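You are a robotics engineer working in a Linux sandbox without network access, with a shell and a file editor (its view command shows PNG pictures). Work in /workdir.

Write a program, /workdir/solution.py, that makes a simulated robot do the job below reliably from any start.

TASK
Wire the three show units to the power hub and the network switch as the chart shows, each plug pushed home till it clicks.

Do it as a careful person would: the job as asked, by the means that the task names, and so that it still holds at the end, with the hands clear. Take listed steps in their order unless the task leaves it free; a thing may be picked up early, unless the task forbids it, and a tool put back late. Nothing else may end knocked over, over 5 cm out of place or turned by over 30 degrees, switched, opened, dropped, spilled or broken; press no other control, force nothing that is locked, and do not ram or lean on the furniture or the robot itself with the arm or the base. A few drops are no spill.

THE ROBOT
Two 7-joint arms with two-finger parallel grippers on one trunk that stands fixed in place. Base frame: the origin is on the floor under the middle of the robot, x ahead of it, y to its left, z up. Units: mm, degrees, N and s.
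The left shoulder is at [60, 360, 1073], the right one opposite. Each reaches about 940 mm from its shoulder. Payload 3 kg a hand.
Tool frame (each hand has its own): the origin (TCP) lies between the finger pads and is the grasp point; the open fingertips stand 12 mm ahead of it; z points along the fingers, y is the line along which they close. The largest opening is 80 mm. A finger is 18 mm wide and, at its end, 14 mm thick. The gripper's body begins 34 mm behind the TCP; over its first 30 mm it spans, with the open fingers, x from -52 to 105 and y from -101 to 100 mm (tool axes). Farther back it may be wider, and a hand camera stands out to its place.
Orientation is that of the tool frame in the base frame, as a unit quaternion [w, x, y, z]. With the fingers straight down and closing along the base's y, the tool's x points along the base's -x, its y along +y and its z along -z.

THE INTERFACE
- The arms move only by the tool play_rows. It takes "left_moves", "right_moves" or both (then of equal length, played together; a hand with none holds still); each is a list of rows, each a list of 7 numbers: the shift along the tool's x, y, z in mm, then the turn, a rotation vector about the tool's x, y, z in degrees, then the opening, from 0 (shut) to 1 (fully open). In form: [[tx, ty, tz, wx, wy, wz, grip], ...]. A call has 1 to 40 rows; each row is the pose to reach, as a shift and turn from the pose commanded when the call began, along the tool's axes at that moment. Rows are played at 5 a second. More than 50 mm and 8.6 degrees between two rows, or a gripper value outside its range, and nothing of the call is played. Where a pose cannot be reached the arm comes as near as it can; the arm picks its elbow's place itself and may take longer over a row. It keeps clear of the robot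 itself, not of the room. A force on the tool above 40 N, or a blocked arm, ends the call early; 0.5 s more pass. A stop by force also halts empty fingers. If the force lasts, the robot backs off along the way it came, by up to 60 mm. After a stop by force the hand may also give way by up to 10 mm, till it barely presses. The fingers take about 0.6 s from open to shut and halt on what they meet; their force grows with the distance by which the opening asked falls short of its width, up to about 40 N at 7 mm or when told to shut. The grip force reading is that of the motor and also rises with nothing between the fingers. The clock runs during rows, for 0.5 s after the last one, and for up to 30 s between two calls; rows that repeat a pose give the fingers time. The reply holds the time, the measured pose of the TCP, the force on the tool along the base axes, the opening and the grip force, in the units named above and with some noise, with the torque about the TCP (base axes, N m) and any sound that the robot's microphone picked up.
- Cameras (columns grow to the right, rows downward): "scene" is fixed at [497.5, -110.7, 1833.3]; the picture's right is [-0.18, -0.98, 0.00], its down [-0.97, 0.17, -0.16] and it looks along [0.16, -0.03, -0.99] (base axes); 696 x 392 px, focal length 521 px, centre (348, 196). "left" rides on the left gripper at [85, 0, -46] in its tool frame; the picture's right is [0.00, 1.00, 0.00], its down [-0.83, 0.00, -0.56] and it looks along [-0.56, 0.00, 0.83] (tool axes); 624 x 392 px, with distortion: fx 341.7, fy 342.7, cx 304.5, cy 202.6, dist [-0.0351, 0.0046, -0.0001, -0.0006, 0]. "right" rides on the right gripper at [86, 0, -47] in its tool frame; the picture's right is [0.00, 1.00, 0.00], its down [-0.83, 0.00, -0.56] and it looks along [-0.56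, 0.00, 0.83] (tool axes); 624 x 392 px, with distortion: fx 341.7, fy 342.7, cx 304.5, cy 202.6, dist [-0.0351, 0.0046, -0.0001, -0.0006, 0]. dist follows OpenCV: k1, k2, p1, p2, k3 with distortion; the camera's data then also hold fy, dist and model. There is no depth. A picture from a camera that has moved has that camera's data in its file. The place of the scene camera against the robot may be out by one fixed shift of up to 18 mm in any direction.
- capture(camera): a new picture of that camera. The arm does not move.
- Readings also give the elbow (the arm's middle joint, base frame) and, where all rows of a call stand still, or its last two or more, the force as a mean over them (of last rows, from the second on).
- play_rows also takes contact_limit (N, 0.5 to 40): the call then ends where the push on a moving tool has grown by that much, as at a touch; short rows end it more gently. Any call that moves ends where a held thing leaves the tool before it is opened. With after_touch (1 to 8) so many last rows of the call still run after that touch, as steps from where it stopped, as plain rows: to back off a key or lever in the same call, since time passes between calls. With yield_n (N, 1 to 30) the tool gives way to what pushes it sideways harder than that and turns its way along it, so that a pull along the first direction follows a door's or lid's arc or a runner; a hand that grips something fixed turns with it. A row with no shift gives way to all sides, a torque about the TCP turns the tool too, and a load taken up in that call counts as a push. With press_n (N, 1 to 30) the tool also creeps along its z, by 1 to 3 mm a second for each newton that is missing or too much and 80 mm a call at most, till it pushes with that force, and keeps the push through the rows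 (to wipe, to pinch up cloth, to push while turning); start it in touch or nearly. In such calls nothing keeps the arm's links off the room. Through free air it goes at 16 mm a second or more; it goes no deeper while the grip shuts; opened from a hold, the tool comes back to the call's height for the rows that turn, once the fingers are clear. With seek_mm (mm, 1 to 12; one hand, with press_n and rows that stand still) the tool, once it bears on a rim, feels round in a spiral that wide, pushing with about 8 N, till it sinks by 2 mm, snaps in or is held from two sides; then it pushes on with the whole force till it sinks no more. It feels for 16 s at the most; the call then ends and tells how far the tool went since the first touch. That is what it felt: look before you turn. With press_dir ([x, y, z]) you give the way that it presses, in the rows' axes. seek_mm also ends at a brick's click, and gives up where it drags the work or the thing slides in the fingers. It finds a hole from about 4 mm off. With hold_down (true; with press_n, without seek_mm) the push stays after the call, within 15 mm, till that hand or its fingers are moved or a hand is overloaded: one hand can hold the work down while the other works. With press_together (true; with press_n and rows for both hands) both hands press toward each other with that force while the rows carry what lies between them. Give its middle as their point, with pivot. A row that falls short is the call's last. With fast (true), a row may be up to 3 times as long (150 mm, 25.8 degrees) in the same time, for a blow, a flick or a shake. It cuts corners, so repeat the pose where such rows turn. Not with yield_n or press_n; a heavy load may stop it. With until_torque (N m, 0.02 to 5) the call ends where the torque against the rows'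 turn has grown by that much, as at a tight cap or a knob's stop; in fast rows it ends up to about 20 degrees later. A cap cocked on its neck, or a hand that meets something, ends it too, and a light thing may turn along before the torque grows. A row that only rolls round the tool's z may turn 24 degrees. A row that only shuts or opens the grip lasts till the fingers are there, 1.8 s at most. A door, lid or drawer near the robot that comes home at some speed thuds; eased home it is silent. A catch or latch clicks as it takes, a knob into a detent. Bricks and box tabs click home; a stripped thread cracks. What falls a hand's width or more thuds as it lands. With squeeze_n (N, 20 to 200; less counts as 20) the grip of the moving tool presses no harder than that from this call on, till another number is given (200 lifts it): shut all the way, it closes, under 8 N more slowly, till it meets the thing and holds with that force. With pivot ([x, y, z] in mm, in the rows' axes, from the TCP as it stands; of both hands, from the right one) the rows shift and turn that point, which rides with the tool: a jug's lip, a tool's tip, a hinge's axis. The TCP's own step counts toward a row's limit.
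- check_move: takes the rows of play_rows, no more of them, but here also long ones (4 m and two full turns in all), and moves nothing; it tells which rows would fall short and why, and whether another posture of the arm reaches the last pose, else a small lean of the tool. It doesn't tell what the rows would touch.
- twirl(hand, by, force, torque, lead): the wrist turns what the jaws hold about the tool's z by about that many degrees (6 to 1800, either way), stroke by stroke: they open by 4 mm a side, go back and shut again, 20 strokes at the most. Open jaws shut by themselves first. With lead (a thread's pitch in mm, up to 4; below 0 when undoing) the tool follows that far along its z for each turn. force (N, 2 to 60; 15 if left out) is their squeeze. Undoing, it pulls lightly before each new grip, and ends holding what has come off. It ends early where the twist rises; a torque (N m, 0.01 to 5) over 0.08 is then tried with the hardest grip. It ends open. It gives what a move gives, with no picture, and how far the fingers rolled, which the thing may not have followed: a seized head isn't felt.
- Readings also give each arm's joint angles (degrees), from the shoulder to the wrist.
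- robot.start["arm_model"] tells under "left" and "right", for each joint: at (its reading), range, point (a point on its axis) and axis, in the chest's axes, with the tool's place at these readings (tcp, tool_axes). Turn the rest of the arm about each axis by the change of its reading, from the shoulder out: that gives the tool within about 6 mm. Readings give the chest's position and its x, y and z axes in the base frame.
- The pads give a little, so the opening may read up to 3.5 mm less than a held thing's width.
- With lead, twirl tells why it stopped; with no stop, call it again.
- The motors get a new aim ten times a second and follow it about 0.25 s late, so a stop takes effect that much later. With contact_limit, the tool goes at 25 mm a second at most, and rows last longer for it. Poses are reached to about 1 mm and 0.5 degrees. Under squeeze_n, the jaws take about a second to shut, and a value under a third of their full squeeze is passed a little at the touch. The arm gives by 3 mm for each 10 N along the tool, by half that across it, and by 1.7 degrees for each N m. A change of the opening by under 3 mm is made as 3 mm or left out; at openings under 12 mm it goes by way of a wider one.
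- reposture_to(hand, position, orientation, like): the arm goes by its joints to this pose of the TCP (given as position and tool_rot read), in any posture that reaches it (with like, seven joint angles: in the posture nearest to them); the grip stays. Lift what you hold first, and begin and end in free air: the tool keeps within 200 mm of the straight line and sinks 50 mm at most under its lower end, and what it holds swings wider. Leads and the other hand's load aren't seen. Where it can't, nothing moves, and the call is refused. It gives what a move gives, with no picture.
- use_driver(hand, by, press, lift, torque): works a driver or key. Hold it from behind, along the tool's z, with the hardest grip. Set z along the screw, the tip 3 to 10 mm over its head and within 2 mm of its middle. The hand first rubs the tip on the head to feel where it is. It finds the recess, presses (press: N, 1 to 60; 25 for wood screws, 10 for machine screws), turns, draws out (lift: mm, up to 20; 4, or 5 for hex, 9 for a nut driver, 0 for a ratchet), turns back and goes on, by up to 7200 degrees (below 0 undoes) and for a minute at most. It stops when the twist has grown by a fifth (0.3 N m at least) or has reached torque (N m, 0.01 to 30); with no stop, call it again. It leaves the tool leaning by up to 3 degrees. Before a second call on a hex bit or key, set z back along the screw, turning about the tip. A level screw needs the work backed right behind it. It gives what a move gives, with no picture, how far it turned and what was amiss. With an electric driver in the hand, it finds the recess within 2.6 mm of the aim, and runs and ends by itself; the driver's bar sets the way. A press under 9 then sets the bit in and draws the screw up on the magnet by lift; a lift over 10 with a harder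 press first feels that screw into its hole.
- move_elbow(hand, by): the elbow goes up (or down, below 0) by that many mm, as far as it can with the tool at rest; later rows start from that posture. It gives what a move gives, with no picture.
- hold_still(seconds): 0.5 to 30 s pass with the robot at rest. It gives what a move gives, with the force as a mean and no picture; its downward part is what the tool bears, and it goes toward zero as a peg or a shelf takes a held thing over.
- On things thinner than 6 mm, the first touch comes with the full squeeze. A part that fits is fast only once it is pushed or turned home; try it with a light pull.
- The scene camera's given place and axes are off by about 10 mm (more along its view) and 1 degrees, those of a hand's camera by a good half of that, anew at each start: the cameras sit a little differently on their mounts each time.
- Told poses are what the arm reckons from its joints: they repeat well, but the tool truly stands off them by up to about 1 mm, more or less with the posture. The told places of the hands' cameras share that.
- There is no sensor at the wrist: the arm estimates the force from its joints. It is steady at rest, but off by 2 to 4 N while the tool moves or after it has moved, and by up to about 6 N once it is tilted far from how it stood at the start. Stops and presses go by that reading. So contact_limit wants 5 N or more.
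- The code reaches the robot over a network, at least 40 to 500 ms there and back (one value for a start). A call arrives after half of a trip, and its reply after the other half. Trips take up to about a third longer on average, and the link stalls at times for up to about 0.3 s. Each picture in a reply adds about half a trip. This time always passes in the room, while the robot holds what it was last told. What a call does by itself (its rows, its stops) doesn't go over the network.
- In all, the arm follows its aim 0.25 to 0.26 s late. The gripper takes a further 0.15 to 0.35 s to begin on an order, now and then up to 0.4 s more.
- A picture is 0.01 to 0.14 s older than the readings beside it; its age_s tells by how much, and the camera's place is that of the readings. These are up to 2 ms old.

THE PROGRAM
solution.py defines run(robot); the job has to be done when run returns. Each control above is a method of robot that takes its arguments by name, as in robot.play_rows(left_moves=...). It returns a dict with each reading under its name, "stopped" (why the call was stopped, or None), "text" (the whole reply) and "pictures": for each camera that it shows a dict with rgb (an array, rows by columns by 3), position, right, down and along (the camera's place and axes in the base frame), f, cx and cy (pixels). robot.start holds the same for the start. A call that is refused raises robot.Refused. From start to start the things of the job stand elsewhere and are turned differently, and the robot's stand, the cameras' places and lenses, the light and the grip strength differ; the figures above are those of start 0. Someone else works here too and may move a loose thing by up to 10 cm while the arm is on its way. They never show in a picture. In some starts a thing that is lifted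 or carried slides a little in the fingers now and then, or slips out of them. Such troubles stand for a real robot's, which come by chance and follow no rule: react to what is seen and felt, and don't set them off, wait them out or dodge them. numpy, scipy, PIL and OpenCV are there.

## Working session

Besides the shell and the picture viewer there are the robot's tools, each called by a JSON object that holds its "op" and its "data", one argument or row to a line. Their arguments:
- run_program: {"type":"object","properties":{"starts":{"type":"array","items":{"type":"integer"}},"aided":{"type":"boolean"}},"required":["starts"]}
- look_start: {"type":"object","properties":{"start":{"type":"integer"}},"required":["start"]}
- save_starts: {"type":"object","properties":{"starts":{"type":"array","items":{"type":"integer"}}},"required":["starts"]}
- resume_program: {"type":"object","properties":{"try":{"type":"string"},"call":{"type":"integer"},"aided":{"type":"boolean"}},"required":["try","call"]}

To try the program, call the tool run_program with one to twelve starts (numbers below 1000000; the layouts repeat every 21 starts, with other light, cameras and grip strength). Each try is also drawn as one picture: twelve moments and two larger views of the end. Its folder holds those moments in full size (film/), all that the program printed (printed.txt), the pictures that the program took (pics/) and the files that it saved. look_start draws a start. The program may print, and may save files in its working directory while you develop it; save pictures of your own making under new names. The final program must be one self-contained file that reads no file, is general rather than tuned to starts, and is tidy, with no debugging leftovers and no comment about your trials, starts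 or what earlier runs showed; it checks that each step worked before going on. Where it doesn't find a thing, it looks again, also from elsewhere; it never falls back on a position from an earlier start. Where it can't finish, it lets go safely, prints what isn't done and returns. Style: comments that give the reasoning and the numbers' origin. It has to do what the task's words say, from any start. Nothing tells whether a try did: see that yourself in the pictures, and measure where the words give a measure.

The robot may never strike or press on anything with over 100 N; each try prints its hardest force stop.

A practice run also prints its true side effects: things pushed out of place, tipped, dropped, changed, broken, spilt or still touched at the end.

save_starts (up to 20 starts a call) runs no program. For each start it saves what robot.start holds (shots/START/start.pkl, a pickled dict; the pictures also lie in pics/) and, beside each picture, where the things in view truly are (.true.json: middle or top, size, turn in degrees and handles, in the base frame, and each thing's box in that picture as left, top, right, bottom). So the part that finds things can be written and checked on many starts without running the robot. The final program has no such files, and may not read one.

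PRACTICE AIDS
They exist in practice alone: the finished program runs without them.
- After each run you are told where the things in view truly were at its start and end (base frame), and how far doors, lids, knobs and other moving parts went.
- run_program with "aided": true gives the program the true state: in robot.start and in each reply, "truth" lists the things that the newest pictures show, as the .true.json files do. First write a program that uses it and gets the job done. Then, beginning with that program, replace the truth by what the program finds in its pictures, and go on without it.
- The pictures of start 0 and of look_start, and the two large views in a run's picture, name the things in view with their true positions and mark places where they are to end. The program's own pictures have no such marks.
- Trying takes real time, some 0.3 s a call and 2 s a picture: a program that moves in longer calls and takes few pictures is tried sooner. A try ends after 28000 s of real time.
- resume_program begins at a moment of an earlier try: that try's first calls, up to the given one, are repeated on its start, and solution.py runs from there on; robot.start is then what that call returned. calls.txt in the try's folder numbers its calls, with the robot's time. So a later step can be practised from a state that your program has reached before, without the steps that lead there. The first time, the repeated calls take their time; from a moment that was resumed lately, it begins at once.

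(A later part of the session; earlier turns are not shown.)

View /workdir/v/a.png

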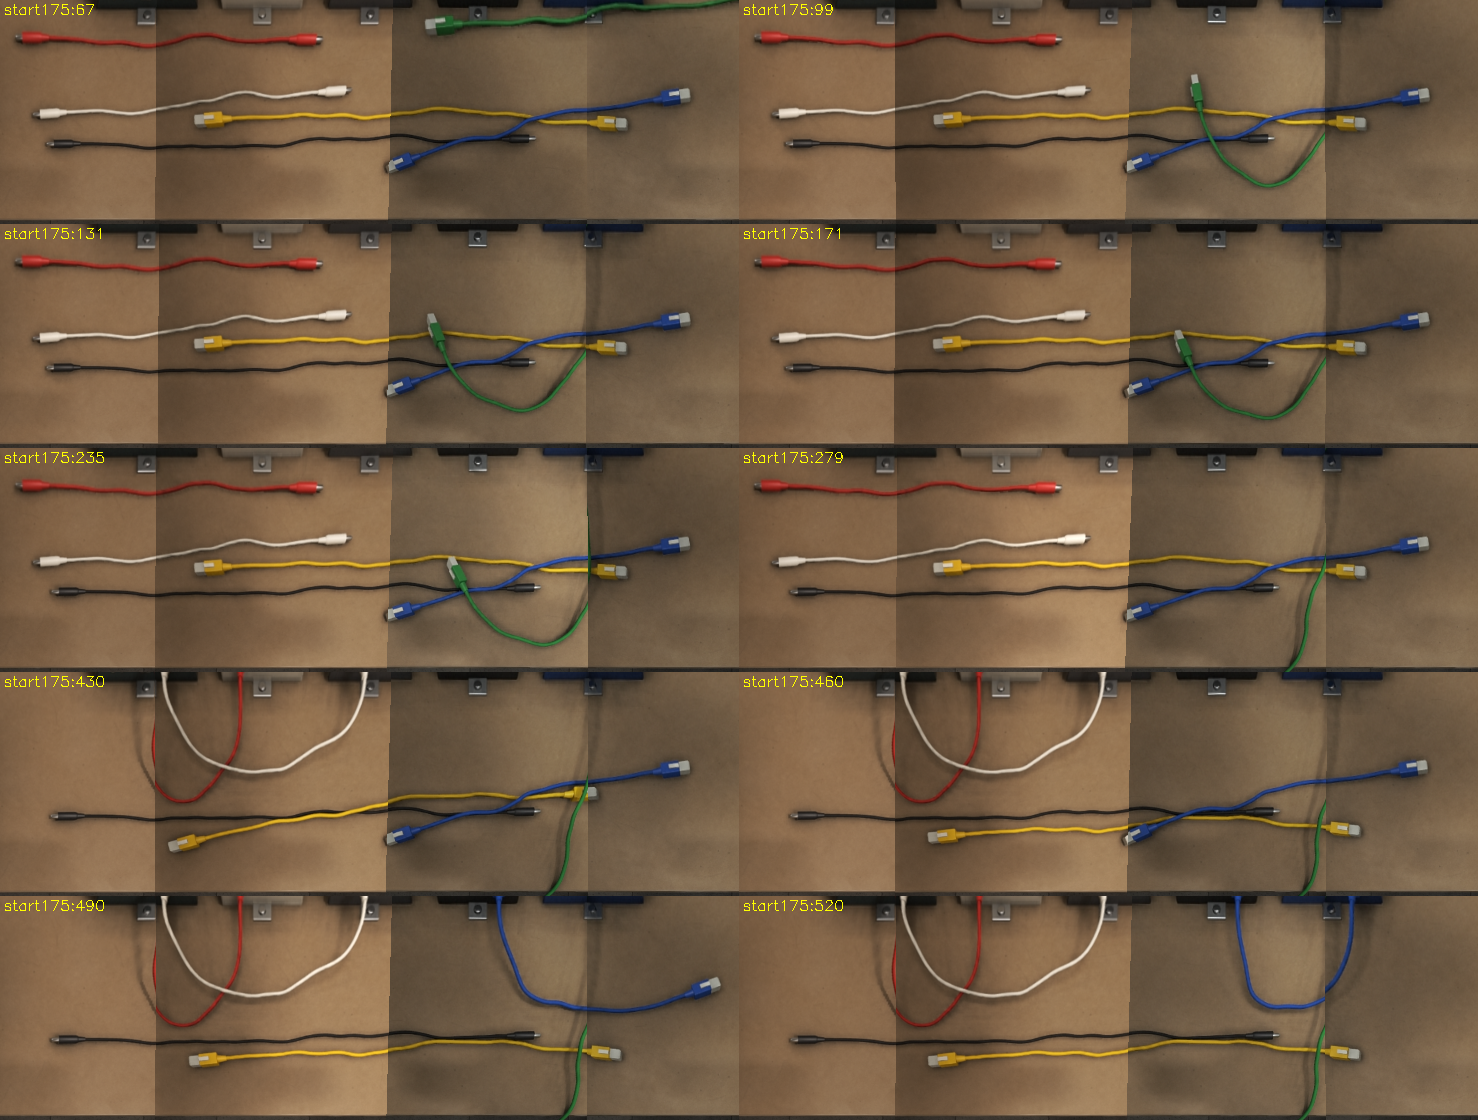

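```bash
cd /workdir && ls && wc -l src/*.py && cat src/p5_job.py
```

```text
__pycache__
build.sh
dev
pics
runs
shots
solution.py
src
src_010
src_013
src_014
src_016
src_017
src_019
start0
tools_mont.py
v
  239 src/p1_base.py
  150 src/p2_row.py
  358 src/p3_see.py
  182 src/p4_plan.py
  527 src/p5_job.py
 1456 total

# -------------------------------------------------------------------------------- doing the job
MAX_STEPS = 40                  # twelve plugs, and room for moving and turning them
SURE = 0.25                     # match of a plug beyond doubt; one in the open gives 0.5 to 0.9
# Where a hand surveys from: before the faces, above the table, and its pitch. From the first the
# camera takes in the table from its front edge to the boxes; the others are for a second look.
LOOKOUTS = [(204, 207, -5), (150, 170, 4), (210, 130, 22), (90, 230, -14)]


@dataclass
class Step:
    """A plug to take with a hand. far: the lead's other plug, if it is known. drag: that plug
    cannot be taken where it lies, and is to be drawn out by this one. aside: the plug is only to be
    moved out of another lead's way."""
    cost: float
    hand: str
    plug: Plug
    socket: str
    far: np.ndarray
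    drag: bool = False
    aside: bool = False


class Job:
    def __init__(self, robot):
        self.arms = Arms(robot)
        self.rows, self.table, self.sights, self.loose = {}, None, [], {}
        self.clicked = set()                # sockets at which a click was heard
        self.seated = set()                 # those of them whose plug is still there
        self.tried = []                     # the lead of each step that plugged nothing in
        self.missed = []                    # plugs that could not be taken as they lay
        self.decoys = []                    # supposed plugs that a close look did not bear out
        self.set_aside = set()              # sockets whose plug was moved out of the way

    # ---- looking
    def over_table(self, hand, outward, lookout=LOOKOUTS[0]):
        row, (before, above, pitch) = self.rows[hand], lookout
        return row.world([-before, outward * SIDE[hand], above]), tool_axes(row.heading, pitch)

    def park(self, hand):
        if not self.arms.is_at(hand, self.over_table(hand, 425), 20.0):
            self.arms.travel({hand: self.over_table(hand, 425)})

    def find_sockets(self):
        middles = locate_row(self.arms)
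        for hand in HANDS:
            self.arms.travel({OTHER[hand]: (middles[hand] + [-240, -440 * SIDE[hand], 200], tool_axes())})
            self.rows[hand] = calibrate(self.arms, hand, middles[hand])

    def picture_table(self, lookout):
        """Four sights of the table; the hand that is nearer the middle looks there first."""
        views, inner = [], min(HANDS, key=lambda h: abs(self.rows[h].local(self.arms.pose(h)[0])[1]))
        for hand in (inner, OTHER[inner]):
            self.arms.travel({each: self.over_table(each, 140 if each == hand else 425, lookout) for each in HANDS})
            views += [self.arms.look(each) for each in HANDS]
        if self.table is None:
            self.table = measure_table(views, self.rows['left'])
        return [Sight(view, self.rows[view.hand], self.table) for view in views]

    def seated_plug(self, hand, socket):
        """A plug that is home: the front of its body is flush with the box."""
        row, lead = self.rows[hand], SOCKETS[socket][1]
        return Plug(lead, row.sockets[socket] - (12.5 if lead in POWER else 10.5) * row.axes[:, 0], row.heading)

    def open_sockets(self, lead):
        return [name for name in lead_sockets(lead) if name not in self.seated]

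    def seated_plugs(self, hand, lead):
        return [self.seated_plug(hand, name) for name in lead_sockets(lead) if name in self.seated]

    def survey(self, lookouts):
        """Find the loose plugs of the unfinished leads. While one is not seen clearly, the table is
        looked at from another place. The pale tip of a network plug can pass for a white plug, so
        the network plugs are found first."""
        self.sights = []
        for lookout in lookouts:
            self.sights += self.picture_table(lookout)
            self.loose, tips, clear = {}, [], True
            for lead in filter(self.open_sockets, NETWORK + POWER):
                decoys = [plug.centre for plug in self.decoys if plug.lead == lead] + tips * (lead == 'white')
                wanted = len(self.open_sockets(lead))
                self.loose[lead] = spot_plugs(self.sights, self.rows['left'], lead, self.seated_plugs('left', lead), decoys)[:wanted]
                tips += [plug.centre + 17 * plug.axes[:, 0] for plug in self.loose[lead] if lead in NETWORK]
                clear &= sum(plug.match > SURE for plug in self.loose[lead]) == wanted
            if clear:
                break

    def look_closely(self, hand, centre, heading, stands):
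        """Sights of a place from stands: ahead of it, to its left, above it, and the hand's pitch."""
        row, sights = self.rows[hand], []
        places = centre + np.array(stands)[:, :3] @ attitude(heading).T
        # Kept before the faces, the camera sees past the boxes and the hand stays off the chart.
        places[:2] -= max(row.local(places[:2])[:, 0].max() + 15, 0) * row.axes[:, 0]
        places -= np.outer(np.maximum(row.local(places)[:, 0] + 15, 0), row.axes[:, 0])
        for place, (*_, pitch) in zip(places, stands):
            axes = tool_axes(heading, pitch)
            outward = (place - [60, 360 * SIDE[hand], 0]) * [1, 1, 0]
            lean = turn(3 * np.cross(outward, UP) / np.linalg.norm(outward))
            for _ in range(8):                          # leaning away from the shoulder adds reach
                if self.arms.reach_left(hand, place, axes) < 15:
                    axes = lean @ axes
            self.arms.go(hand, (place, axes), step=48, opening=FULL_OPENING)
            sights.append(Sight(self.arms.look(hand), row, self.table))
        return sights

    def inspect(self):
        """Look down on each box's plugs along the row; only those seen in place count as seated.
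        Returns by how much each of them seems to stand out of its socket."""
        proud = {}
        for offset, half_width, *_ in BOXES[:5]:
            names = [name for name in self.clicked if abs(SOCKETS[name][0] - offset) < half_width]
            if not names:
                continue
            hand = nearer_hand(self.rows['left'].world([0, offset, 0]))
            row = self.rows[hand]
            self.park(OTHER[hand])
            sights = self.look_closely(hand, row.world([-25, offset, SOCKET_HEIGHT]), row.heading - 90 * SIDE[hand],
                                       [(-70, 0, 100, 10), (-10, 0, 100, 0)])
            for name in names:
                home = self.seated_plug(hand, name)
                if is_there(sights, home):
                    plug = PlugFit(sights, home.lead, home.centre).refine(home, [1, 1, 0], 40)[1]
                    proud[name] = (home.centre - plug.centre) @ row.axes[:, 0]
        self.seated = set(proud)
        return proud

    def clearance(self, lead):
        """For each cell of the table: the distance to other leads, boxes and edges; and the cells."""
        def other_leads(sight):
            own = cv2.dilate(sight.cords[lead], np.ones((13, 13)))      # with its pale parts and its shade
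            return np.max([cord * (1 - own * (colour in ('white', 'black')))
                           for colour, cord in sight.cords.items() if colour != lead], axis=0)

        taken, cells = plan_view(self.rows['left'], self.sights, other_leads, 3)
        shown, _ = plan_view(self.rows['left'], self.sights, lambda sight: ~sight.hidden, 3)
        free = (np.nan_to_num(taken).max(0) < 0.5) & (np.nan_to_num(shown).max(0) > 0.5)
        return 2 * cv2.distanceTransform(free.astype(np.uint8), cv2.DIST_L2, 5), cells

    def lying_on(self, lead):
        """The leads that lie across a lead."""
        return {other for sight in self.sights for other in crossing_leads(sight, lead)}

    def hangs(self, lead):
        """Whether a lead runs over the table's edge, whence a nudge would send it to the floor."""
        if len(self.loose[lead]) == len(self.open_sockets(lead)):
            return False
        maps, cells = plan_view(self.rows['left'], self.sights, lambda sight: sight.cords[lead], 3)
        inside = np.minimum(cells - self.table[0], self.table[1] - cells)[..., :2].min(-1)
        return np.sum(np.nan_to_num(maps).max(0)[(inside > 0) & (inside < 7)] > 0.5) > 3

    # ---- choosing
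    def misses(self, plug):
        return sum(other.lead == plug.lead and np.linalg.norm(other.centre - plug.centre) < 15 for other in self.missed)

    def best_hand(self, plug, socket):
        """Cost and hand of the best grasp, as far as the survey tells; the cost is infinite if none."""
        hands = [hand for hand in HANDS if plug.centre[1] * SIDE[hand] > -180]
        for along in (-3, 8):
            options = [(grasp.cost, hand) for hand in hands for grasp in plan_grasps(self.rows[hand], hand, plug, socket, along)]
            if options:
                return min(options)
        return np.inf, nearer_hand(plug.centre)

    def ends_of(self, lead):
        """Each loose plug of a lead, with its socket and the lead's other end. The left plug goes to the left socket."""
        row, sockets = self.rows['left'], self.open_sockets(lead)
        plugs = sorted(self.loose[lead], key=lambda plug: -row.local(plug.centre)[1])
        if len(plugs) == 1 < len(sockets) and plugs[0].axes[:, 0] @ row.axes[:, 1] < 0:
            sockets = sockets[1:]                       # a plug that points right is the right end
        fixed = [row.sockets[name] for name in lead_sockets(lead) if name in self.seated]
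        return [(plug, socket, (fixed + [other.centre for other in plugs if other is not plug] + [None])[0])
                for plug, socket in zip(plugs, sockets)]

    def step_for(self, plug, socket, far):
        return Step(*self.best_hand(plug, socket), plug, socket, far)

    def next_for(self, lead):
        """The step that a lead needs. Of two plugs, that goes first which is harder to take or could be
        pushed off the table. If only one can be taken, the other is drawn out by it, unless that would
        lift a finished lead."""
        row, steps = self.rows['left'], [self.step_for(*end) for end in self.ends_of(lead)]
        hopeful = [step for step in steps if self.misses(step.plug) < 3]
        easy = [step for step in hopeful if step.cost < np.inf]
        if not easy:
            return min(steps, key=lambda step: (self.misses(step.plug), row.local(step.plug.centre)[0]))
        if len(easy) < len(hopeful) and self.lying_on(lead) - set(self.loose):
            return max(hopeful, key=lambda step: step.cost)
        step = max(easy, key=lambda step: step.cost + max(self.table[0, 0] + 55 - row.local(step.plug.centre)[0], 0) / 5)
        step.drag = len(easy) < 2 and len(self.open_sockets(lead)) == 2
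        return step

    def in_the_way(self, lead):
        """The ends of other leads that a lead will hinder once it is in, each with a cost: it may lie on
        their plugs, or get hooked with them."""
        row, found = self.rows['left'], []
        for plug, socket, far in (end for other in self.loose if other != lead for end in self.ends_of(other)):
            place = row.local(plug.centre)
            cost = (2.5 * (np.linalg.norm(final_loop(lead) - place[:2], axis=1).min() < 24)
                    + 8 * (far is not None and would_hook(lead, place, row.local(far), socket)))
            found += [(cost, (plug, socket, far))] * int(cost > 0)
        return found

    def lateness(self, step, steps):
        """How long a lead's step should wait. A lead that may fall off the table goes first, then one that
        is begun. Else a lead is preferred that lies on top, near the boxes and clear of others, and whose
        arch will hinder the others least. A lead that keeps giving trouble, or is in doubt, has to wait."""
        row, lead = self.rows['left'], step.plug.lead
        places = row.local(np.array([plug.centre for plug in self.loose[lead]]))
        room, cells = self.clearance(lead)
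        crowding = sum(max(24 - room.flat[np.argmin(np.linalg.norm(cells - place, axis=-1))], 0) for place in places)
        pinned = sum(would_cross(lead, row.local(other.plug.centre), row.local(other.far))
                     for other in steps if other is not step and other.drag and other.far is not None)
        urgency = 70 * self.hangs(lead) + 30 * (len(self.open_sockets(lead)) == 1) + 3 * (self.tried[-1:] == [lead])
        order = ((8 + 8 * step.drag) * len(self.lying_on(lead) & set(self.loose)) - places[:, 0].max() / 15
                 + crowding / 10 + 14 * pinned + sum(cost for cost, _ in self.in_the_way(lead)))
        trouble = (5 * max(self.tried.count(lead) - 2, 0) + 20 * (step.far is None) + 30 * (step.plug.match < SURE)
                   + 50 * (self.misses(step.plug) > 2))
        return order + trouble - urgency

    def choose(self):
        """The next step, or None. Plugs that the chosen lead would hinder are moved aside first, once each."""
        steps = [self.next_for(lead) for lead, plugs in self.loose.items() if plugs]
        best = min(steps, key=lambda step: self.lateness(step, steps), default=None)
        for _, end in self.in_the_way(best.plug.lead) if best and not self.hangs(best.plug.lead) else []:
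            step = self.step_for(*end)
            if step.cost < 13 and step.socket not in self.set_aside and step.plug.match > SURE:
                self.set_aside.add(step.socket)
                step.aside = True
                return step
        return best

    def find_grasp(self, step, sights):
        """How to get at a measured plug: by its body, else by its cord, else with a rake of the shut
        fingers. Each miss at the same place puts the next of these ways first."""
        hand, row, plug, socket = step.hand, self.rows[step.hand], step.plug, step.socket
        others = [other for ends in self.loose.values() for other in ends
                  if other.lead != plug.lead or np.linalg.norm(other.centre - plug.centre) > 60]
        # A push on the first 40 mm of its cord would lever a seated plug out.
        others = [(other, -18) for other in others] + [(self.seated_plug(hand, name), -60) for name in self.seated]
        tops = np.concatenate([NOTHING] + [other.centre + grid(np.arange(end, 22, 3), [-4, 0, 4], [5]) @ other.axes.T
                                           for other, end in others])
        further = []

        def cord_sights():
            if not further:
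                further.extend(self.look_closely(hand, plug.centre, plug.heading, [(-75, 55, 100, 12), (-75, -55, 100, 12)]))
            return sights + further

        def by_body():
            cords = other_cords(sights, plug, 40)
            return [grasp for along in (-3, -7, 4, 10, -13) for grasp in plan_grasps(row, hand, plug, socket, along, cords, tops)]
< truncated lines 276-304 >
...h(plug.lead) - 20)
        costs = (np.linalg.norm(places - plug.centre, axis=1) / 30 + np.maximum(36 - room, 0) / 2
                 + abs(np.linalg.norm(places - anchor, axis=1) - span) / 25 + np.maximum(120 - before, 0) / 4
                 + np.maximum(before + self.table[0, 0] + 70, 0) / 4 + np.maximum(aside - self.table[1, 1] + 60, 0) / 4)
        if len(self.open_sockets(plug.lead)) == 1:
            # The cord leaves its socket straight, and the bend takes up some of its length.
            costs += np.maximum(np.linalg.norm(places - step.far, axis=1) - lead_length(plug.lead) + 80, 0) / 2
        inserters = [hand for hand in HANDS if strain(hand, row.sockets[step.socket] - [15, 0, -8], tool_axes(0, 16), 8) < np.inf]
        spots, usable = [], np.flatnonzero((room > 4) & (before > 70) & (before < -self.table[0, 0] - 35))
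        for i in usable[np.argsort(costs[usable])[:900:3]]:
            heading = np.degrees(np.arctan2(*(places[i] - anchor)[1::-1]))
            pose = hold.tool_for(places[i], attitude(heading, 0, 90 * plug.quarters))
            if free_run(row, *pose, hand_outline(24))[1] > 2 and row.local(pose[0])[0] > self.table[0, 0] + 20:
                later = min([strain(hand, places[i], tool_axes(heading, 10)) for hand in inserters] + [9])
                hooks = sum(would_hook(lead, row.local(places[i]), row.local(anchor), step.socket) for lead in coming)
                spots.append((costs[i] + 2 * strain(step.hand, *pose) + 2 * later + 10 * hooks, pose))
        return sorted((spot for spot in spots if spot[0] < np.inf), key=lambda spot: spot[0])

    # ---- handling
    def holds(self, grasp):
        """The gap reads up to 2 mm under a plug's width; a second cord in the grip adds 3 or more."""
        return -2.8 < self.arms.gap(grasp.hand) - grasp.width < 1.2

    def withdraw(self, hand):
        position, axes = self.arms.pose(hand)
        position = position - 30 * axes[:, 2]
        self.arms.go(hand, (position, axes), (position + max(self.rows[hand].table + 110 - position[2], 0) * UP, axes), step=20)

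    def let_go(self, hand, opening=24.0):
        self.arms.grip(hand, opening)
        self.withdraw(hand)

    def touch_down(self, grasp):
        """Go down to a grasp, the last of the way slowly and ready for a touch. The table's height is
        known to 2 mm, so a shallow grasp goes on by that much. Returns how far the hand fell short."""
        arms, hand = self.arms, grasp.hand
        arms.go(hand, grasp.back(60), grasp.back(40), opening=grasp.opening)
        arms.go(hand, grasp.back(22), step=8)
        arms.go(hand, grasp.back(-np.clip(4 - grasp.depth, 0, 2)), step=2.5, contact_limit=8)
        return (grasp.position - arms.pose(hand)[0]) @ grasp.axes[:, 2]

    def pick(self, grasp):
        """Take the plug and lift it. Returns its hold, or None with the hand empty and clear. The plug
        is lifted toward its cord, which slackens it and draws the plug out from under other leads."""
        arms, hand, row = self.arms, grasp.hand, self.rows[grasp.hand]
        if self.touch_down(grasp) < 5:
            grasp.direct &= arms.grip(hand, 0.0, back=0.4)          # a jolt would have shifted the plug
            hold = hold_of(grasp.plug, *arms.pose(hand))
            if self.holds(grasp):
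                # A plug that sticks in the mouth of a socket has to come out straight.
                sticks = row.local(grasp.plug.centre + grasp.plug.tip * grasp.plug.axes[:, 0])[::2] > [0, 25]
                clear = grasp.position - 20 * row.axes[:, 0] if sticks.all() else grasp.back(20)[0] - 12 * grasp.plug.axes[:, 0]
                lifted = (clear - 15 * grasp.axes[:, 2] - 12 * grasp.plug.axes[:, 0]) * [1, 1, 0] + (row.table + CARRY_HEIGHT) * UP
                arms.go(hand, (clear, grasp.axes), (lifted, tool_axes(grasp.plug.heading, 10)), step=15, contact_limit=16)
                if self.holds(grasp):
                    return hold
        self.let_go(hand, grasp.opening)
        return None

    def rake(self, grasp):
        """Draw the lead toward the robot till the fingers can take it upright, 110 mm before the boxes.
        Behind the lead they keep just off the table; on top of it they press a little."""
        arms, hand, row = self.arms, grasp.hand, self.rows[grasp.hand]
        behind = self.touch_down(grasp) < 3.5 and grasp.depth == 0
        position, axes = arms.pose(hand)
        position = position + (1.0 if behind else -1.0) * UP
        stroke = max(row.local(position)[0] + 92, 35)
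        arms.go(hand, (position, axes), (position - stroke * row.axes[:, 0], axes), step=4, contact_limit=14)
        self.withdraw(hand)

    def lay_down(self, hand, pose):
        """Lower the plug till it is just above the table or meets something, and let go."""
        position, axes = pose
        position = position + min(free_run(self.rows[hand], position, axes, hand_outline(22))[0], 0) * axes[:, 2]
        self.arms.go(hand, (position + 55 * UP, axes), step=20, contact_limit=14)
        position = self.arms.pose(hand)[0] * [1, 1, 0] + position[2] * UP
        self.arms.go(hand, (position + 22 * UP, axes), step=15)
        self.arms.go(hand, (position + 3 * UP, axes), step=2.5, contact_limit=7)
        self.let_go(hand)

    def turn_over(self, hand, plug, spots):
        """Roll a network plug by 65 degrees, well past its balance at 40 to 50, and let it slide off the
        finger onto its next face; the stiff cord turns the far plug along. If the arm cannot lean the
        short way to clip up, it goes the long way round. False if it can do neither."""
        row, options = self.rows[hand], []
        for (cost, (position, upright)), swing, way in product(spots[:60:10], (0, 20, -20, 40, -40), (1, -1)):
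            upright = rot('z', swing) @ upright
            axes = turn(65 * way * attitude(Arms.split(hand, upright)[0])[:, 0]) @ upright
            height = row.table + 14 - (hand_outline(50) @ axes.T)[:, 2].min()       # the rail clears other plugs
            position = position * [1, 1, 0] + height * UP
            long_way = way * plug.roll > 0 and abs(plug.quarters) == 1
            if row.local(position - 207 * axes[:, 2])[0] < -30:                     # the wrist stays off the boxes
                poses = [(position + 10 * UP, upright), (position + 10 * UP, axes), (position, axes),
                         (position - 35 * axes[:, 2], axes), (position - 35 * axes[:, 2] + 40 * UP, upright)]
                options.append((cost + abs(swing) / 12 + 12 * long_way + 0.5 * (way * plug.roll > 0), poses))
        for _, poses in sorted(options, key=lambda option: option[0]):
            if self.arms.can_reach(hand, *poses):
                self.arms.go(hand, *poses[:3], step=15, contact_limit=18)
                self.arms.grip(hand, 50.0)
                self.arms.go(hand, *poses[3:], step=15)
                return True
        return False

    def draw_out(self, step, hold):
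        """Pull the lead till its far plug lies some 120 mm before the boxes; returns that place. The lead is
        first raised along its own line, or it would sweep the others off the table. If the far plug was
        not seen, the lead is lifted whole over the table's middle, which draws it in from any side."""
        row, plug, length = self.rows[step.hand], step.plug, lead_length(step.plug.lead)
        near = row.local(plug.centre)
        far = row.local(plug.centre - (length - 40) * plug.axes[:, 0] if step.far is None else step.far)
        side = np.sign(near[1] - far[1])

        def taut(before, height, further=0):            # the bend at the hand takes 30 mm of the length
            return [-before, far[1] + side * (np.sqrt((length - 30) ** 2 - height ** 2) + further), height]

        if step.far is None:
            end, rest = [-160, near[1] - 100 * side, length - 40], [-160, near[1] - 200 * side, 6]
        else:
            end, rest = taut(245, length - 70, 25), [-120, far[1] + 70 * side, 6]
        axes = attitude(row.heading + side * 100, 0, 90 * plug.quarters)
        poses = [hold.tool_for(row.world(place), axes) for place in (taut(max(-near[0], 50), 270), end)]
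        self.arms.go(step.hand, *poses, step=20, contact_limit=14)
        return row.world(rest)

    def press(self, grasp, hold, socket):
        """Push till the plug clicks; 27 N is more than the stiffer network plugs take. The robot feels
        for the hole itself. A plug that sticks in it is rocked a little. True if it clicked."""
        arms, hand, row = self.arms, grasp.hand, self.rows[grasp.hand]
        clicks, push = arms.clicks, dict(press_n=27, press_dir=(arms.pose(hand)[1].T @ row.axes[:, 0]).tolist())
        arms.play({hand: [arms.pose(hand)] * 5}, seek_mm=5, **push)
        if arms.clicks == clicks and self.holds(grasp):
            before = (at_socket(row, socket, hold, 0)[0] - arms.pose(hand)[0]) @ row.axes[:, 0]
            leans = [np.eye(3)] * 4 + [turn([0, 4 * np.cos(a), 2 * np.sin(a)]) for a in np.linspace(0, 4 * np.pi, 16)]
            arms.play({hand: [at_socket(row, socket, hold, before, lean=lean) for lean in leans + [np.eye(3)] * 4]}, **push)
        return arms.clicks > clicks

    def push_home(self, grasp, hold, socket):
        """Bring the plug to its socket and push it home. If that fails, draw it back; it is still held."""
        arms, hand, row = self.arms, grasp.hand, self.rows[grasp.hand]
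        arrived = arms.go(hand, at_socket(row, socket, hold, 25, 40), at_socket(row, socket, hold, 12), step=20, contact_limit=14)
        if arrived and self.holds(grasp):
            arms.go(hand, at_socket(row, socket, hold, 1.5), step=4, contact_limit=10)
            if self.press(grasp, hold, socket):
                return True
        position, axes = arms.pose(hand)
        position = position - 25 * row.axes[:, 0]
        arms.go(hand, (position, axes), (position + 40 * UP, axes), step=10)
        return False

    def press_again(self, socket):
        """Take a plug where it stands in its socket and push it. True if it clicked: it had been loose."""
        hand = nearer_hand(self.rows['left'].sockets[socket])
        row, plug, clicks = self.rows[hand], self.seated_plug(hand, socket), self.arms.clicks
        self.park(OTHER[hand])
        for grasp in sorted(plan_grasps(row, hand, plug, socket, -7), key=lambda grasp: grasp.cost)[:1]:
            self.arms.travel({hand: grasp.back(90)})
            if self.touch_down(grasp) < 3 and self.arms.grip(hand, 0.0) and self.holds(grasp):
                self.arms.play({hand: [self.arms.pose(hand)] * 10}, press_n=27, press_dir=(grasp.axes.T @ row.axes[:, 0]).tolist())
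            self.let_go(hand, 22.0)
        return self.arms.clicks > clicks

    def check_sockets(self):
        """See which plugs are still in, and press those that stand out; the pictures tell that to about 1 mm.
        If more were heard to come out than are missing, some stand loose in their sockets; the plugs are
        pressed till these have clicked, the most protruding first."""
        expected, self.arms.pops = len(self.seated) - self.arms.pops, 0
        proud = self.inspect()
        for name in sorted(proud, key=proud.get, reverse=True):
            if expected < len(self.seated) or proud[name] > 1.5:
                expected += self.press_again(name)

    def finish(self):
        """A round plug has no clip, and a tug on its cord draws it out a little without a sound; so each gets
        a last push. True if every plug is then seen home."""
        for name, (_, lead) in SOCKETS.items():
            if lead in POWER:
                self.press_again(name)
        self.check_sockets()
        return len(self.seated) == len(SOCKETS) and not self.arms.pops

    def carry_out(self, step):
        """One step. True if it left a plug seated."""
        hand, seen = step.hand, step.plug
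        self.park(OTHER[hand])
        back = 30 * (len(self.decoys) % 2)              # a second look is from other places, in other shade
        stands = [(-5 - back, 55, 100, 12), (-5 - back, -55, 100, 12), (55 - back, 0, 85, -18)]
        sights = self.look_closely(hand, seen.centre, seen.heading, stands)
        least_match = max(SURE - 0.05 * len(self.decoys), 0.1)          # and trusts a dimmer plug
        step.plug = measure_plug(sights, seen, self.rows[hand], self.seated_plugs(hand, seen.lead), least_match)
        if step.plug is None:
            self.decoys.append(seen)
            return False
        grasp = self.find_grasp(step, sights)
        if grasp and not grasp.width:
            self.rake(grasp)
        hold = self.pick(grasp) if grasp and grasp.width else None
        if hold is None:
            self.missed.append(seen)
            return False
        self.missed, self.decoys = [], []
        taut_from = self.draw_out(step, hold) if step.drag else None
        # While its other plug is not in sight, a lead is kept free to be drawn out again.
        ready = grasp.direct and not step.aside and step.far is not None
        if ready and self.holds(grasp) and self.push_home(grasp, hold, step.socket):
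            self.clicked.add(step.socket)
            self.seated.add(step.socket)
            self.let_go(hand, 22.0)
            return True
        if not self.holds(grasp):
            self.let_go(hand)
            return False
        spots = self.clear_spots(step, hold, taut_from)
        if step.drag or not (step.plug.quarters and self.turn_over(hand, step.plug, spots)):
            self.lay_down(hand, spots[0][1] if spots else grasp.back(0))
        return False

    def wire(self):
        """Step by step till every plug is seen home. Each survey that finds no plug to take is followed by
        one from other lookouts."""
        self.find_sockets()
        fruitless = 0
        for _ in range(MAX_STEPS):
            if fruitless == len(LOOKOUTS):
                raise GiveUp('the remaining plugs are not in sight')
            self.survey((LOOKOUTS * 2)[fruitless:fruitless + 2])
            step = self.choose()
            if step is None:
                fruitless, self.decoys = fruitless + 1, []
            elif self.carry_out(step):
                fruitless = 0
            elif not step.aside:
                self.tried.append(SOCKETS[step.socket][1])
            if step is None or self.arms.pops:
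                self.check_sockets()
            if len(self.seated) == len(SOCKETS) and self.finish():
                return
        raise GiveUp('too many steps failed')


def run(robot):
    job = Job(robot)
    try:
        job.wire()
        print('All twelve plugs clicked and were seen home.')
    except GiveUp as reason:
        print(f'Stopped: {reason}. Not plugged in:', ', '.join(name for name in SOCKETS if name not in job.seated))
    for hand in job.rows:               # every step ends with the hands empty
        job.park(hand)
```

```bash
cd /workdir && sed -n 268,308p src/p5_job.py; cat src/p1_base.py
```

```text
        return None

    def clear_spots(self, step, hold, taut_from=None):
        """Costs and tool poses for laying the plug where it will be easy to take, best first: away from
        boxes, edges and other leads, not far off, in line with its cord and within the cord's reach."""
        row, plug = self.rows[step.hand], step.plug
        room, cells = self.clearance(plug.lead)
        places, room = row.world(cells[::3, ::3].reshape(-1, 3) * [1, 1, 0]) + 6 * UP, room[::3, ::3].ravel()
        before, aside = -row.local(places)[:, 0], abs(row.local(places)[:, 1])
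        coming = [lead for lead in self.loose if lead != plug.lead and step.aside]
        for lead in coming:
            room = np.minimum(room, cKDTree(final_loop(lead)).query(row.local(places)[:, :2])[0] - 10)
        anchor, span = (plug.centre - 220 * plug.axes[:, 0], 220) if taut_from is None else (taut_from, lead_length(plug.lead) - 20)
        costs = (np.linalg.norm(places - plug.centre, axis=1) / 30 + np.maximum(36 - room, 0) / 2
                 + abs(np.linalg.norm(places - anchor, axis=1) - span) / 25 + np.maximum(120 - before, 0) / 4
                 + np.maximum(before + self.table[0, 0] + 70, 0) / 4 + np.maximum(aside - self.table[1, 1] + 60, 0) / 4)
        if len(self.open_sockets(plug.lead)) == 1:
            # The cord leaves its socket straight, and the bend takes up some of its length.
            costs += np.maximum(np.linalg.norm(places - step.far, axis=1) - lead_length(plug.lead) + 80, 0) / 2
        inserters = [hand for hand in HANDS if strain(hand, row.sockets[step.socket] - [15, 0, -8], tool_axes(0, 16), 8) < np.inf]
        spots, usable = [], np.flatnonzero((room > 4) & (before > 70) & (before < -self.table[0, 0] - 35))
        for i in usable[np.argsort(costs[usable])[:900:3]]:
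            heading = np.degrees(np.arctan2(*(places[i] - anchor)[1::-1]))
            pose = hold.tool_for(places[i], attitude(heading, 0, 90 * plug.quarters))
            if free_run(row, *pose, hand_outline(24))[1] > 2 and row.local(pose[0])[0] > self.table[0, 0] + 20:
                later = min([strain(hand, places[i], tool_axes(heading, 10)) for hand in inserters] + [9])
                hooks = sum(would_hook(lead, row.local(places[i]), row.local(anchor), step.socket) for lead in coming)
                spots.append((costs[i] + 2 * strain(step.hand, *pose) + 2 * later + 10 * hooks, pose))
        return sorted((spot for spot in spots if spot[0] < np.inf), key=lambda spot: spot[0])

    # ---- handling
    def holds(self, grasp):
        """The gap reads up to 2 mm under a plug's width; a second cord in the grip adds 3 or more."""
        return -2.8 < self.arms.gap(grasp.hand) - grasp.width < 1.2

    def withdraw(self, hand):
        position, axes = self.arms.pose(hand)
        position = position - 30 * axes[:, 2]
        self.arms.go(hand, (position, axes), (position + max(self.rows[hand].table + 110 - position[2], 0) * UP, axes), step=20)

    def let_go(self, hand, opening=24.0):
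"""Wire three show units to a power hub and a network switch, as the chart shows.

The program finds the row of sockets and calibrates both hand cameras on it. Then, plug by plug,
it surveys the table, measures the chosen plug from three close views, picks it up and pushes it
home till the click is heard. A plug that lies badly is first turned over or laid on a clear spot.
At the end every socket is looked at once more. Units: mm, degrees, N.
"""
from dataclasses import dataclass
from itertools import combinations, product

import cv2
import numpy as np
from scipy.optimize import least_squares, minimize
from scipy.spatial import cKDTree
from scipy.spatial.transform import Rotation

# ------------------------------------------------------------------------------------ the job
# The five boxes are screwed down in one row. All sizes in this block were measured in calibrated
# close-up pictures or by touch. Per socket: its offset to the left of the row's middle, and the
# lead that the wiring chart gives it.
SOCKETS = {
    'hub 5 V': (330, 'black'), 'hub 12 V': (290, 'red'), 'hub 19 V': (250, 'white'),
    'server power': (164, 'red'), 'server network': (116, 'yellow'),
    'node power': (24, 'white'), 'node network': (-24, 'green'),
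    'miner power': (-116, 'black'), 'miner network': (-164, 'blue'),
    'switch 1': (-250, 'yellow'), 'switch 2': (-290, 'green'), 'switch 3': (-330, 'blue'),
}
POWER, NETWORK = ('red', 'white', 'black'), ('yellow', 'green', 'blue')
LEADS = POWER + NETWORK
SOCKET_HEIGHT = 34.0
# Solids of the row: offset to the left, half width, from and to behind the faces, height.
BOXES = [(290, 65, 0, 72, 67), (140, 52, 0, 72, 67), (0, 52, 0, 82, 67), (-140, 52, 0, 72, 67),
         (-290, 65, 0, 62, 67), (-140, 24, 20, 68, 80)]                # the last is the miner's fan
TAB_HALF_WIDTH, TAB_LENGTH, TAB_HEIGHT = 11, 22, 5                     # screw tab before each box

# ---------------------------------------------------------------------------------- the robot
HANDS = ('left', 'right')
SIDE = {'left': 1, 'right': -1}
OTHER = {'left': 'right', 'right': 'left'}
FULL_OPENING = 80.0
FINGERS_DOWN = np.diag([-1.0, 1.0, -1.0])
UP = np.array([0.0, 0.0, 1.0])


def rot(axis, angle):
    i, j = {'x': (1, 2), 'y': (2, 0), 'z': (0, 1)}[axis]
    matrix, cos, sin = np.eye(3), np.cos(np.radians(angle)), np.sin(np.radians(angle))
    matrix[i, i], matrix[i, j], matrix[j, i], matrix[j, j] = cos, -sin, sin, cos
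    return matrix


def turn(vector):
    return Rotation.from_rotvec(vector, degrees=True).as_matrix()


def turn_vector(matrix):
    return Rotation.from_matrix(matrix).as_rotvec(degrees=True)


def attitude(heading, tilt=0.0, roll=0.0):
    """Axes (ahead, left, up) of a thing that points along heading, its nose raised by tilt."""
    return rot('z', heading) @ rot('y', -tilt) @ rot('x', roll)


def tool_axes(heading=0.0, pitch=0.0, roll=0.0):
    """Fingers down, the camera looking along heading; pitch swings the fingertips forward."""
    return attitude(heading, 0.0, roll) @ rot('y', -pitch) @ FINGERS_DOWN


def wrap(angle):
    return (angle + 180.0) % 360.0 - 180.0


def grid(*axes):
    return np.stack(np.meshgrid(*axes, indexing='ij'), -1).reshape(-1, len(axes)).astype(float)


class GiveUp(Exception):
    """The job cannot be carried on."""


class View:
    """A hand camera's picture. fix holds the shift and turn that correct the camera's told pose."""

    def __init__(self, shot, fix):
        self.shot, self.rgb = shot, shot['rgb']
        told = Rotation.from_matrix(np.array([shot['right'], shot['down'], shot['along']]).T).as_matrix()
        self.origin = shot['position'] + told @ fix[:3]
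        self.axes = told @ turn(fix[3:])

    def project(self, points):
        """Pixels (column, row) of base-frame points; far outside the picture if behind the lens."""
        local = (points - self.origin) @ self.axes
        depth = np.maximum(local[..., 2], 1e-3)
        x, y = local[..., 0] / depth, local[..., 1] / depth
        k1, k2, p1, p2 = self.shot.get('dist', np.zeros(5))[:4]
        r2 = np.minimum(x * x + y * y, 3.0)            # the lens model only holds inside the picture
        gain = 1 + r2 * (k1 + r2 * k2)
        column = self.shot['cx'] + self.shot['f'] * (x * gain + 2 * p1 * x * y + p2 * (r2 + 2 * x * x))
        row = self.shot['cy'] + self.shot.get('fy', self.shot['f']) * (y * gain + p1 * (r2 + 2 * y * y) + 2 * p2 * x * y)
        return np.where(local[..., 2:] > 5, np.clip(np.stack([column, row], -1), -1e4, 1e4), -1e4)

    def shows(self, points):
        pixels = self.project(points)
        return np.all((pixels >= 0) & (pixels <= np.array(self.rgb.shape[1::-1]) - 1), axis=-1)

    def sample(self, image, points):
        """The image's values at a 2-D array of points; zero outside the picture."""
        return cv2.remap(image, self.project(points).astype(np.float32), None, cv2.INTER_LINEAR)


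class Arms:
    """Moves to absolute poses, on top of the robot's relative rows. Each call starts afresh from
    the measured pose, so errors do not add up; a long move ends within a few mm, a short one within 1."""

    def __init__(self, robot):
        self.robot, self.reading = robot, robot.start
        self.opening = {hand: min(self.gap(hand), FULL_OPENING) for hand in HANDS}
        self.camera_fix = {hand: np.zeros(6) for hand in HANDS}
        self.clicks = self.pops = 0             # heard so far: plugs going home, plugs coming out

    def pose(self, hand):
        w, x, y, z = self.reading[hand + '_tool_rot']
        return np.array(self.reading[hand + '_position'], float), Rotation.from_quat([x, y, z, w]).as_matrix()

    def gap(self, hand):
        return self.reading[hand + '_finger_gap']

    def call(self, control, **arguments):
        """Any control of the robot. Each reply may tell of sounds."""
        reply = getattr(self.robot, control)(**arguments)
        heard = ' '.join(line for line in reply['text'].splitlines() if line.startswith('heard'))
        self.clicks += heard.count('snap')
        self.pops += heard.count('pop')
        return reply

    def look(self, hand):
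        view = View(self.call('capture', camera=hand)['pictures'][hand], self.camera_fix[hand])
        view.hand, view.tool, view.gap = hand, self.pose(hand), self.gap(hand)
        return view

    @staticmethod
    def split(hand, axes):
        """Heading and lean of a tool. The heading is unwrapped to the range of that arm's last
        joint (some 120 degrees outward, 210 inward), so that no path winds it past its stop."""
        x, y, z, w = Rotation.from_matrix(axes @ FINGERS_DOWN).as_quat()
        heading = wrap(np.degrees(2 * np.arctan2(z, w)) + 35 * SIDE[hand]) - 35 * SIDE[hand]
        return heading, turn_vector(rot('z', -heading) @ axes @ FINGERS_DOWN)

    @staticmethod
    def reach_left(hand, position, axes):
        """Millimetres by which the arm could still stretch at this pose. From the arm model: the
        wrist lies 207 mm behind the TCP and 88 mm off the tool's axis, at most 719 from the shoulder."""
        arm = position - 207 * axes[:, 2] - [60, 360 * SIDE[hand], 1073]
        along = arm @ axes[:, 2]
        return 719 - np.hypot(along, np.sqrt(arm @ arm - along ** 2) - 88)

    def path(self, hand, poses, step, angle_step=6.5):
        """Poses at most step mm and angle_step degrees apart, from the present one through poses."""
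        path, (start, start_axes) = [], self.pose(hand)
        for end, end_axes in poses:
            (h0, lean0), (h1, lean1) = self.split(hand, start_axes), self.split(hand, end_axes)
            angle = np.hypot(h1 - h0, np.linalg.norm(lean1 - lean0))
            count = int(np.ceil(max(np.linalg.norm(end - start) / step, angle / angle_step, 1e-3)))
            for t in np.arange(1, count + 1) / count:
                axes = rot('z', h0 + t * (h1 - h0)) @ turn(lean0 + t * (lean1 - lean0)) @ FINGERS_DOWN
                path.append((start + t * (end - start), axes))
            start, start_axes = end, end_axes
        return path

    def rows(self, hand, path):
        """Rows for a path. A turn past half a circle keeps its sense, so that rows stay close."""
        origin, frame = self.pose(hand)
        rows, last = [], np.zeros(3)
        for position, axes in path:
            vector = turn_vector(frame.T @ axes)
            if np.linalg.norm(vector - last) > 180:
                vector *= 1 - 360 / np.linalg.norm(vector)
            rows.append([*(frame.T @ (position - origin)), *vector, self.opening[hand] / FULL_OPENING])
            last = vector
        return np.array(rows).tolist()

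    def send(self, control, **arguments):
        """One call that moves. True unless it was stopped or refused."""
        try:
            self.reading = self.call(control, **arguments)
        except self.robot.Refused:
            return False
        return not self.reading['stopped']

    def play(self, paths, **options):
        """Play the paths of one or both hands together. True if nothing stopped them."""
        length = max(map(len, paths.values()))
        paths = {hand: path + path[-1:] * (length - len(path)) for hand, path in paths.items()}
        per_call = 26                                           # so many rows turn by under half a circle
        for first in range(0, length, per_call):
            moves = {hand + '_moves': self.rows(hand, path[first:first + per_call]) for hand, path in paths.items()}
            if not self.send('play_rows', **moves, **options):
                return False
        return True

    def is_at(self, hand, pose, tolerance=8.0):
        position, axes = self.pose(hand)
        return max(np.linalg.norm(position - pose[0]), np.linalg.norm(turn_vector(axes.T @ pose[1]))) < tolerance

    def go(self, hand, *poses, step=40.0, opening=None, **options):
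        """Move through poses, and rest for one row so that the arm settles. True if it arrived."""
        if opening is not None:
            self.opening[hand] = opening
        path = self.path(hand, poses, step)
        return self.play({hand: path + path[-1:]}, **options) and self.is_at(hand, poses[-1])

    def travel(self, poses):
        """Take empty hands, opened, to poses high over the table. An arm that a joint's stop holds
        back is brought there in the posture it had at the start."""
        self.opening.update(dict.fromkeys(poses, FULL_OPENING))
        paths = {hand: self.path(hand, [pose], 47.0) for hand, pose in poses.items()}
        self.play({hand: path + path[-1:] for hand, path in paths.items()})
        for hand, (position, axes) in poses.items():
            if not self.is_at(hand, (position, axes), 20.0):
                self.send('reposture_to', hand=hand, position=position.tolist(), like=self.robot.start[hand + '_joint angles'],
                          orientation=np.roll(Rotation.from_matrix(axes).as_quat(), 1).tolist())

    def grip(self, hand, opening, back=0.0):
        """Set the fingers' opening, after drawing back along them. Any load is taken off first, or
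        the fingers would scrape; the arm gives by 0.3 mm a newton along them and half that across."""
        force = self.pose(hand)[1].T @ self.reading[hand + '_wrist_force']
        shift = np.sign(force) * np.maximum(abs(force) - 4, 0) * [0.15, 0.15, 0.3] - [0, 0, back]
        rows = [[*shift.tolist(), 0, 0, 0, gap / FULL_OPENING] for gap in (self.opening[hand], opening, opening)]
        self.opening[hand] = opening
        return self.send('play_rows', **{hand + '_moves': rows})

    def can_reach(self, hand, *poses):
        rows = self.rows(hand, self.path(hand, poses, 150.0, 30.0))
        try:
            return 'fall short' not in self.call('check_move', **{hand + '_moves': rows})['text']
        except self.robot.Refused:
            return False
```

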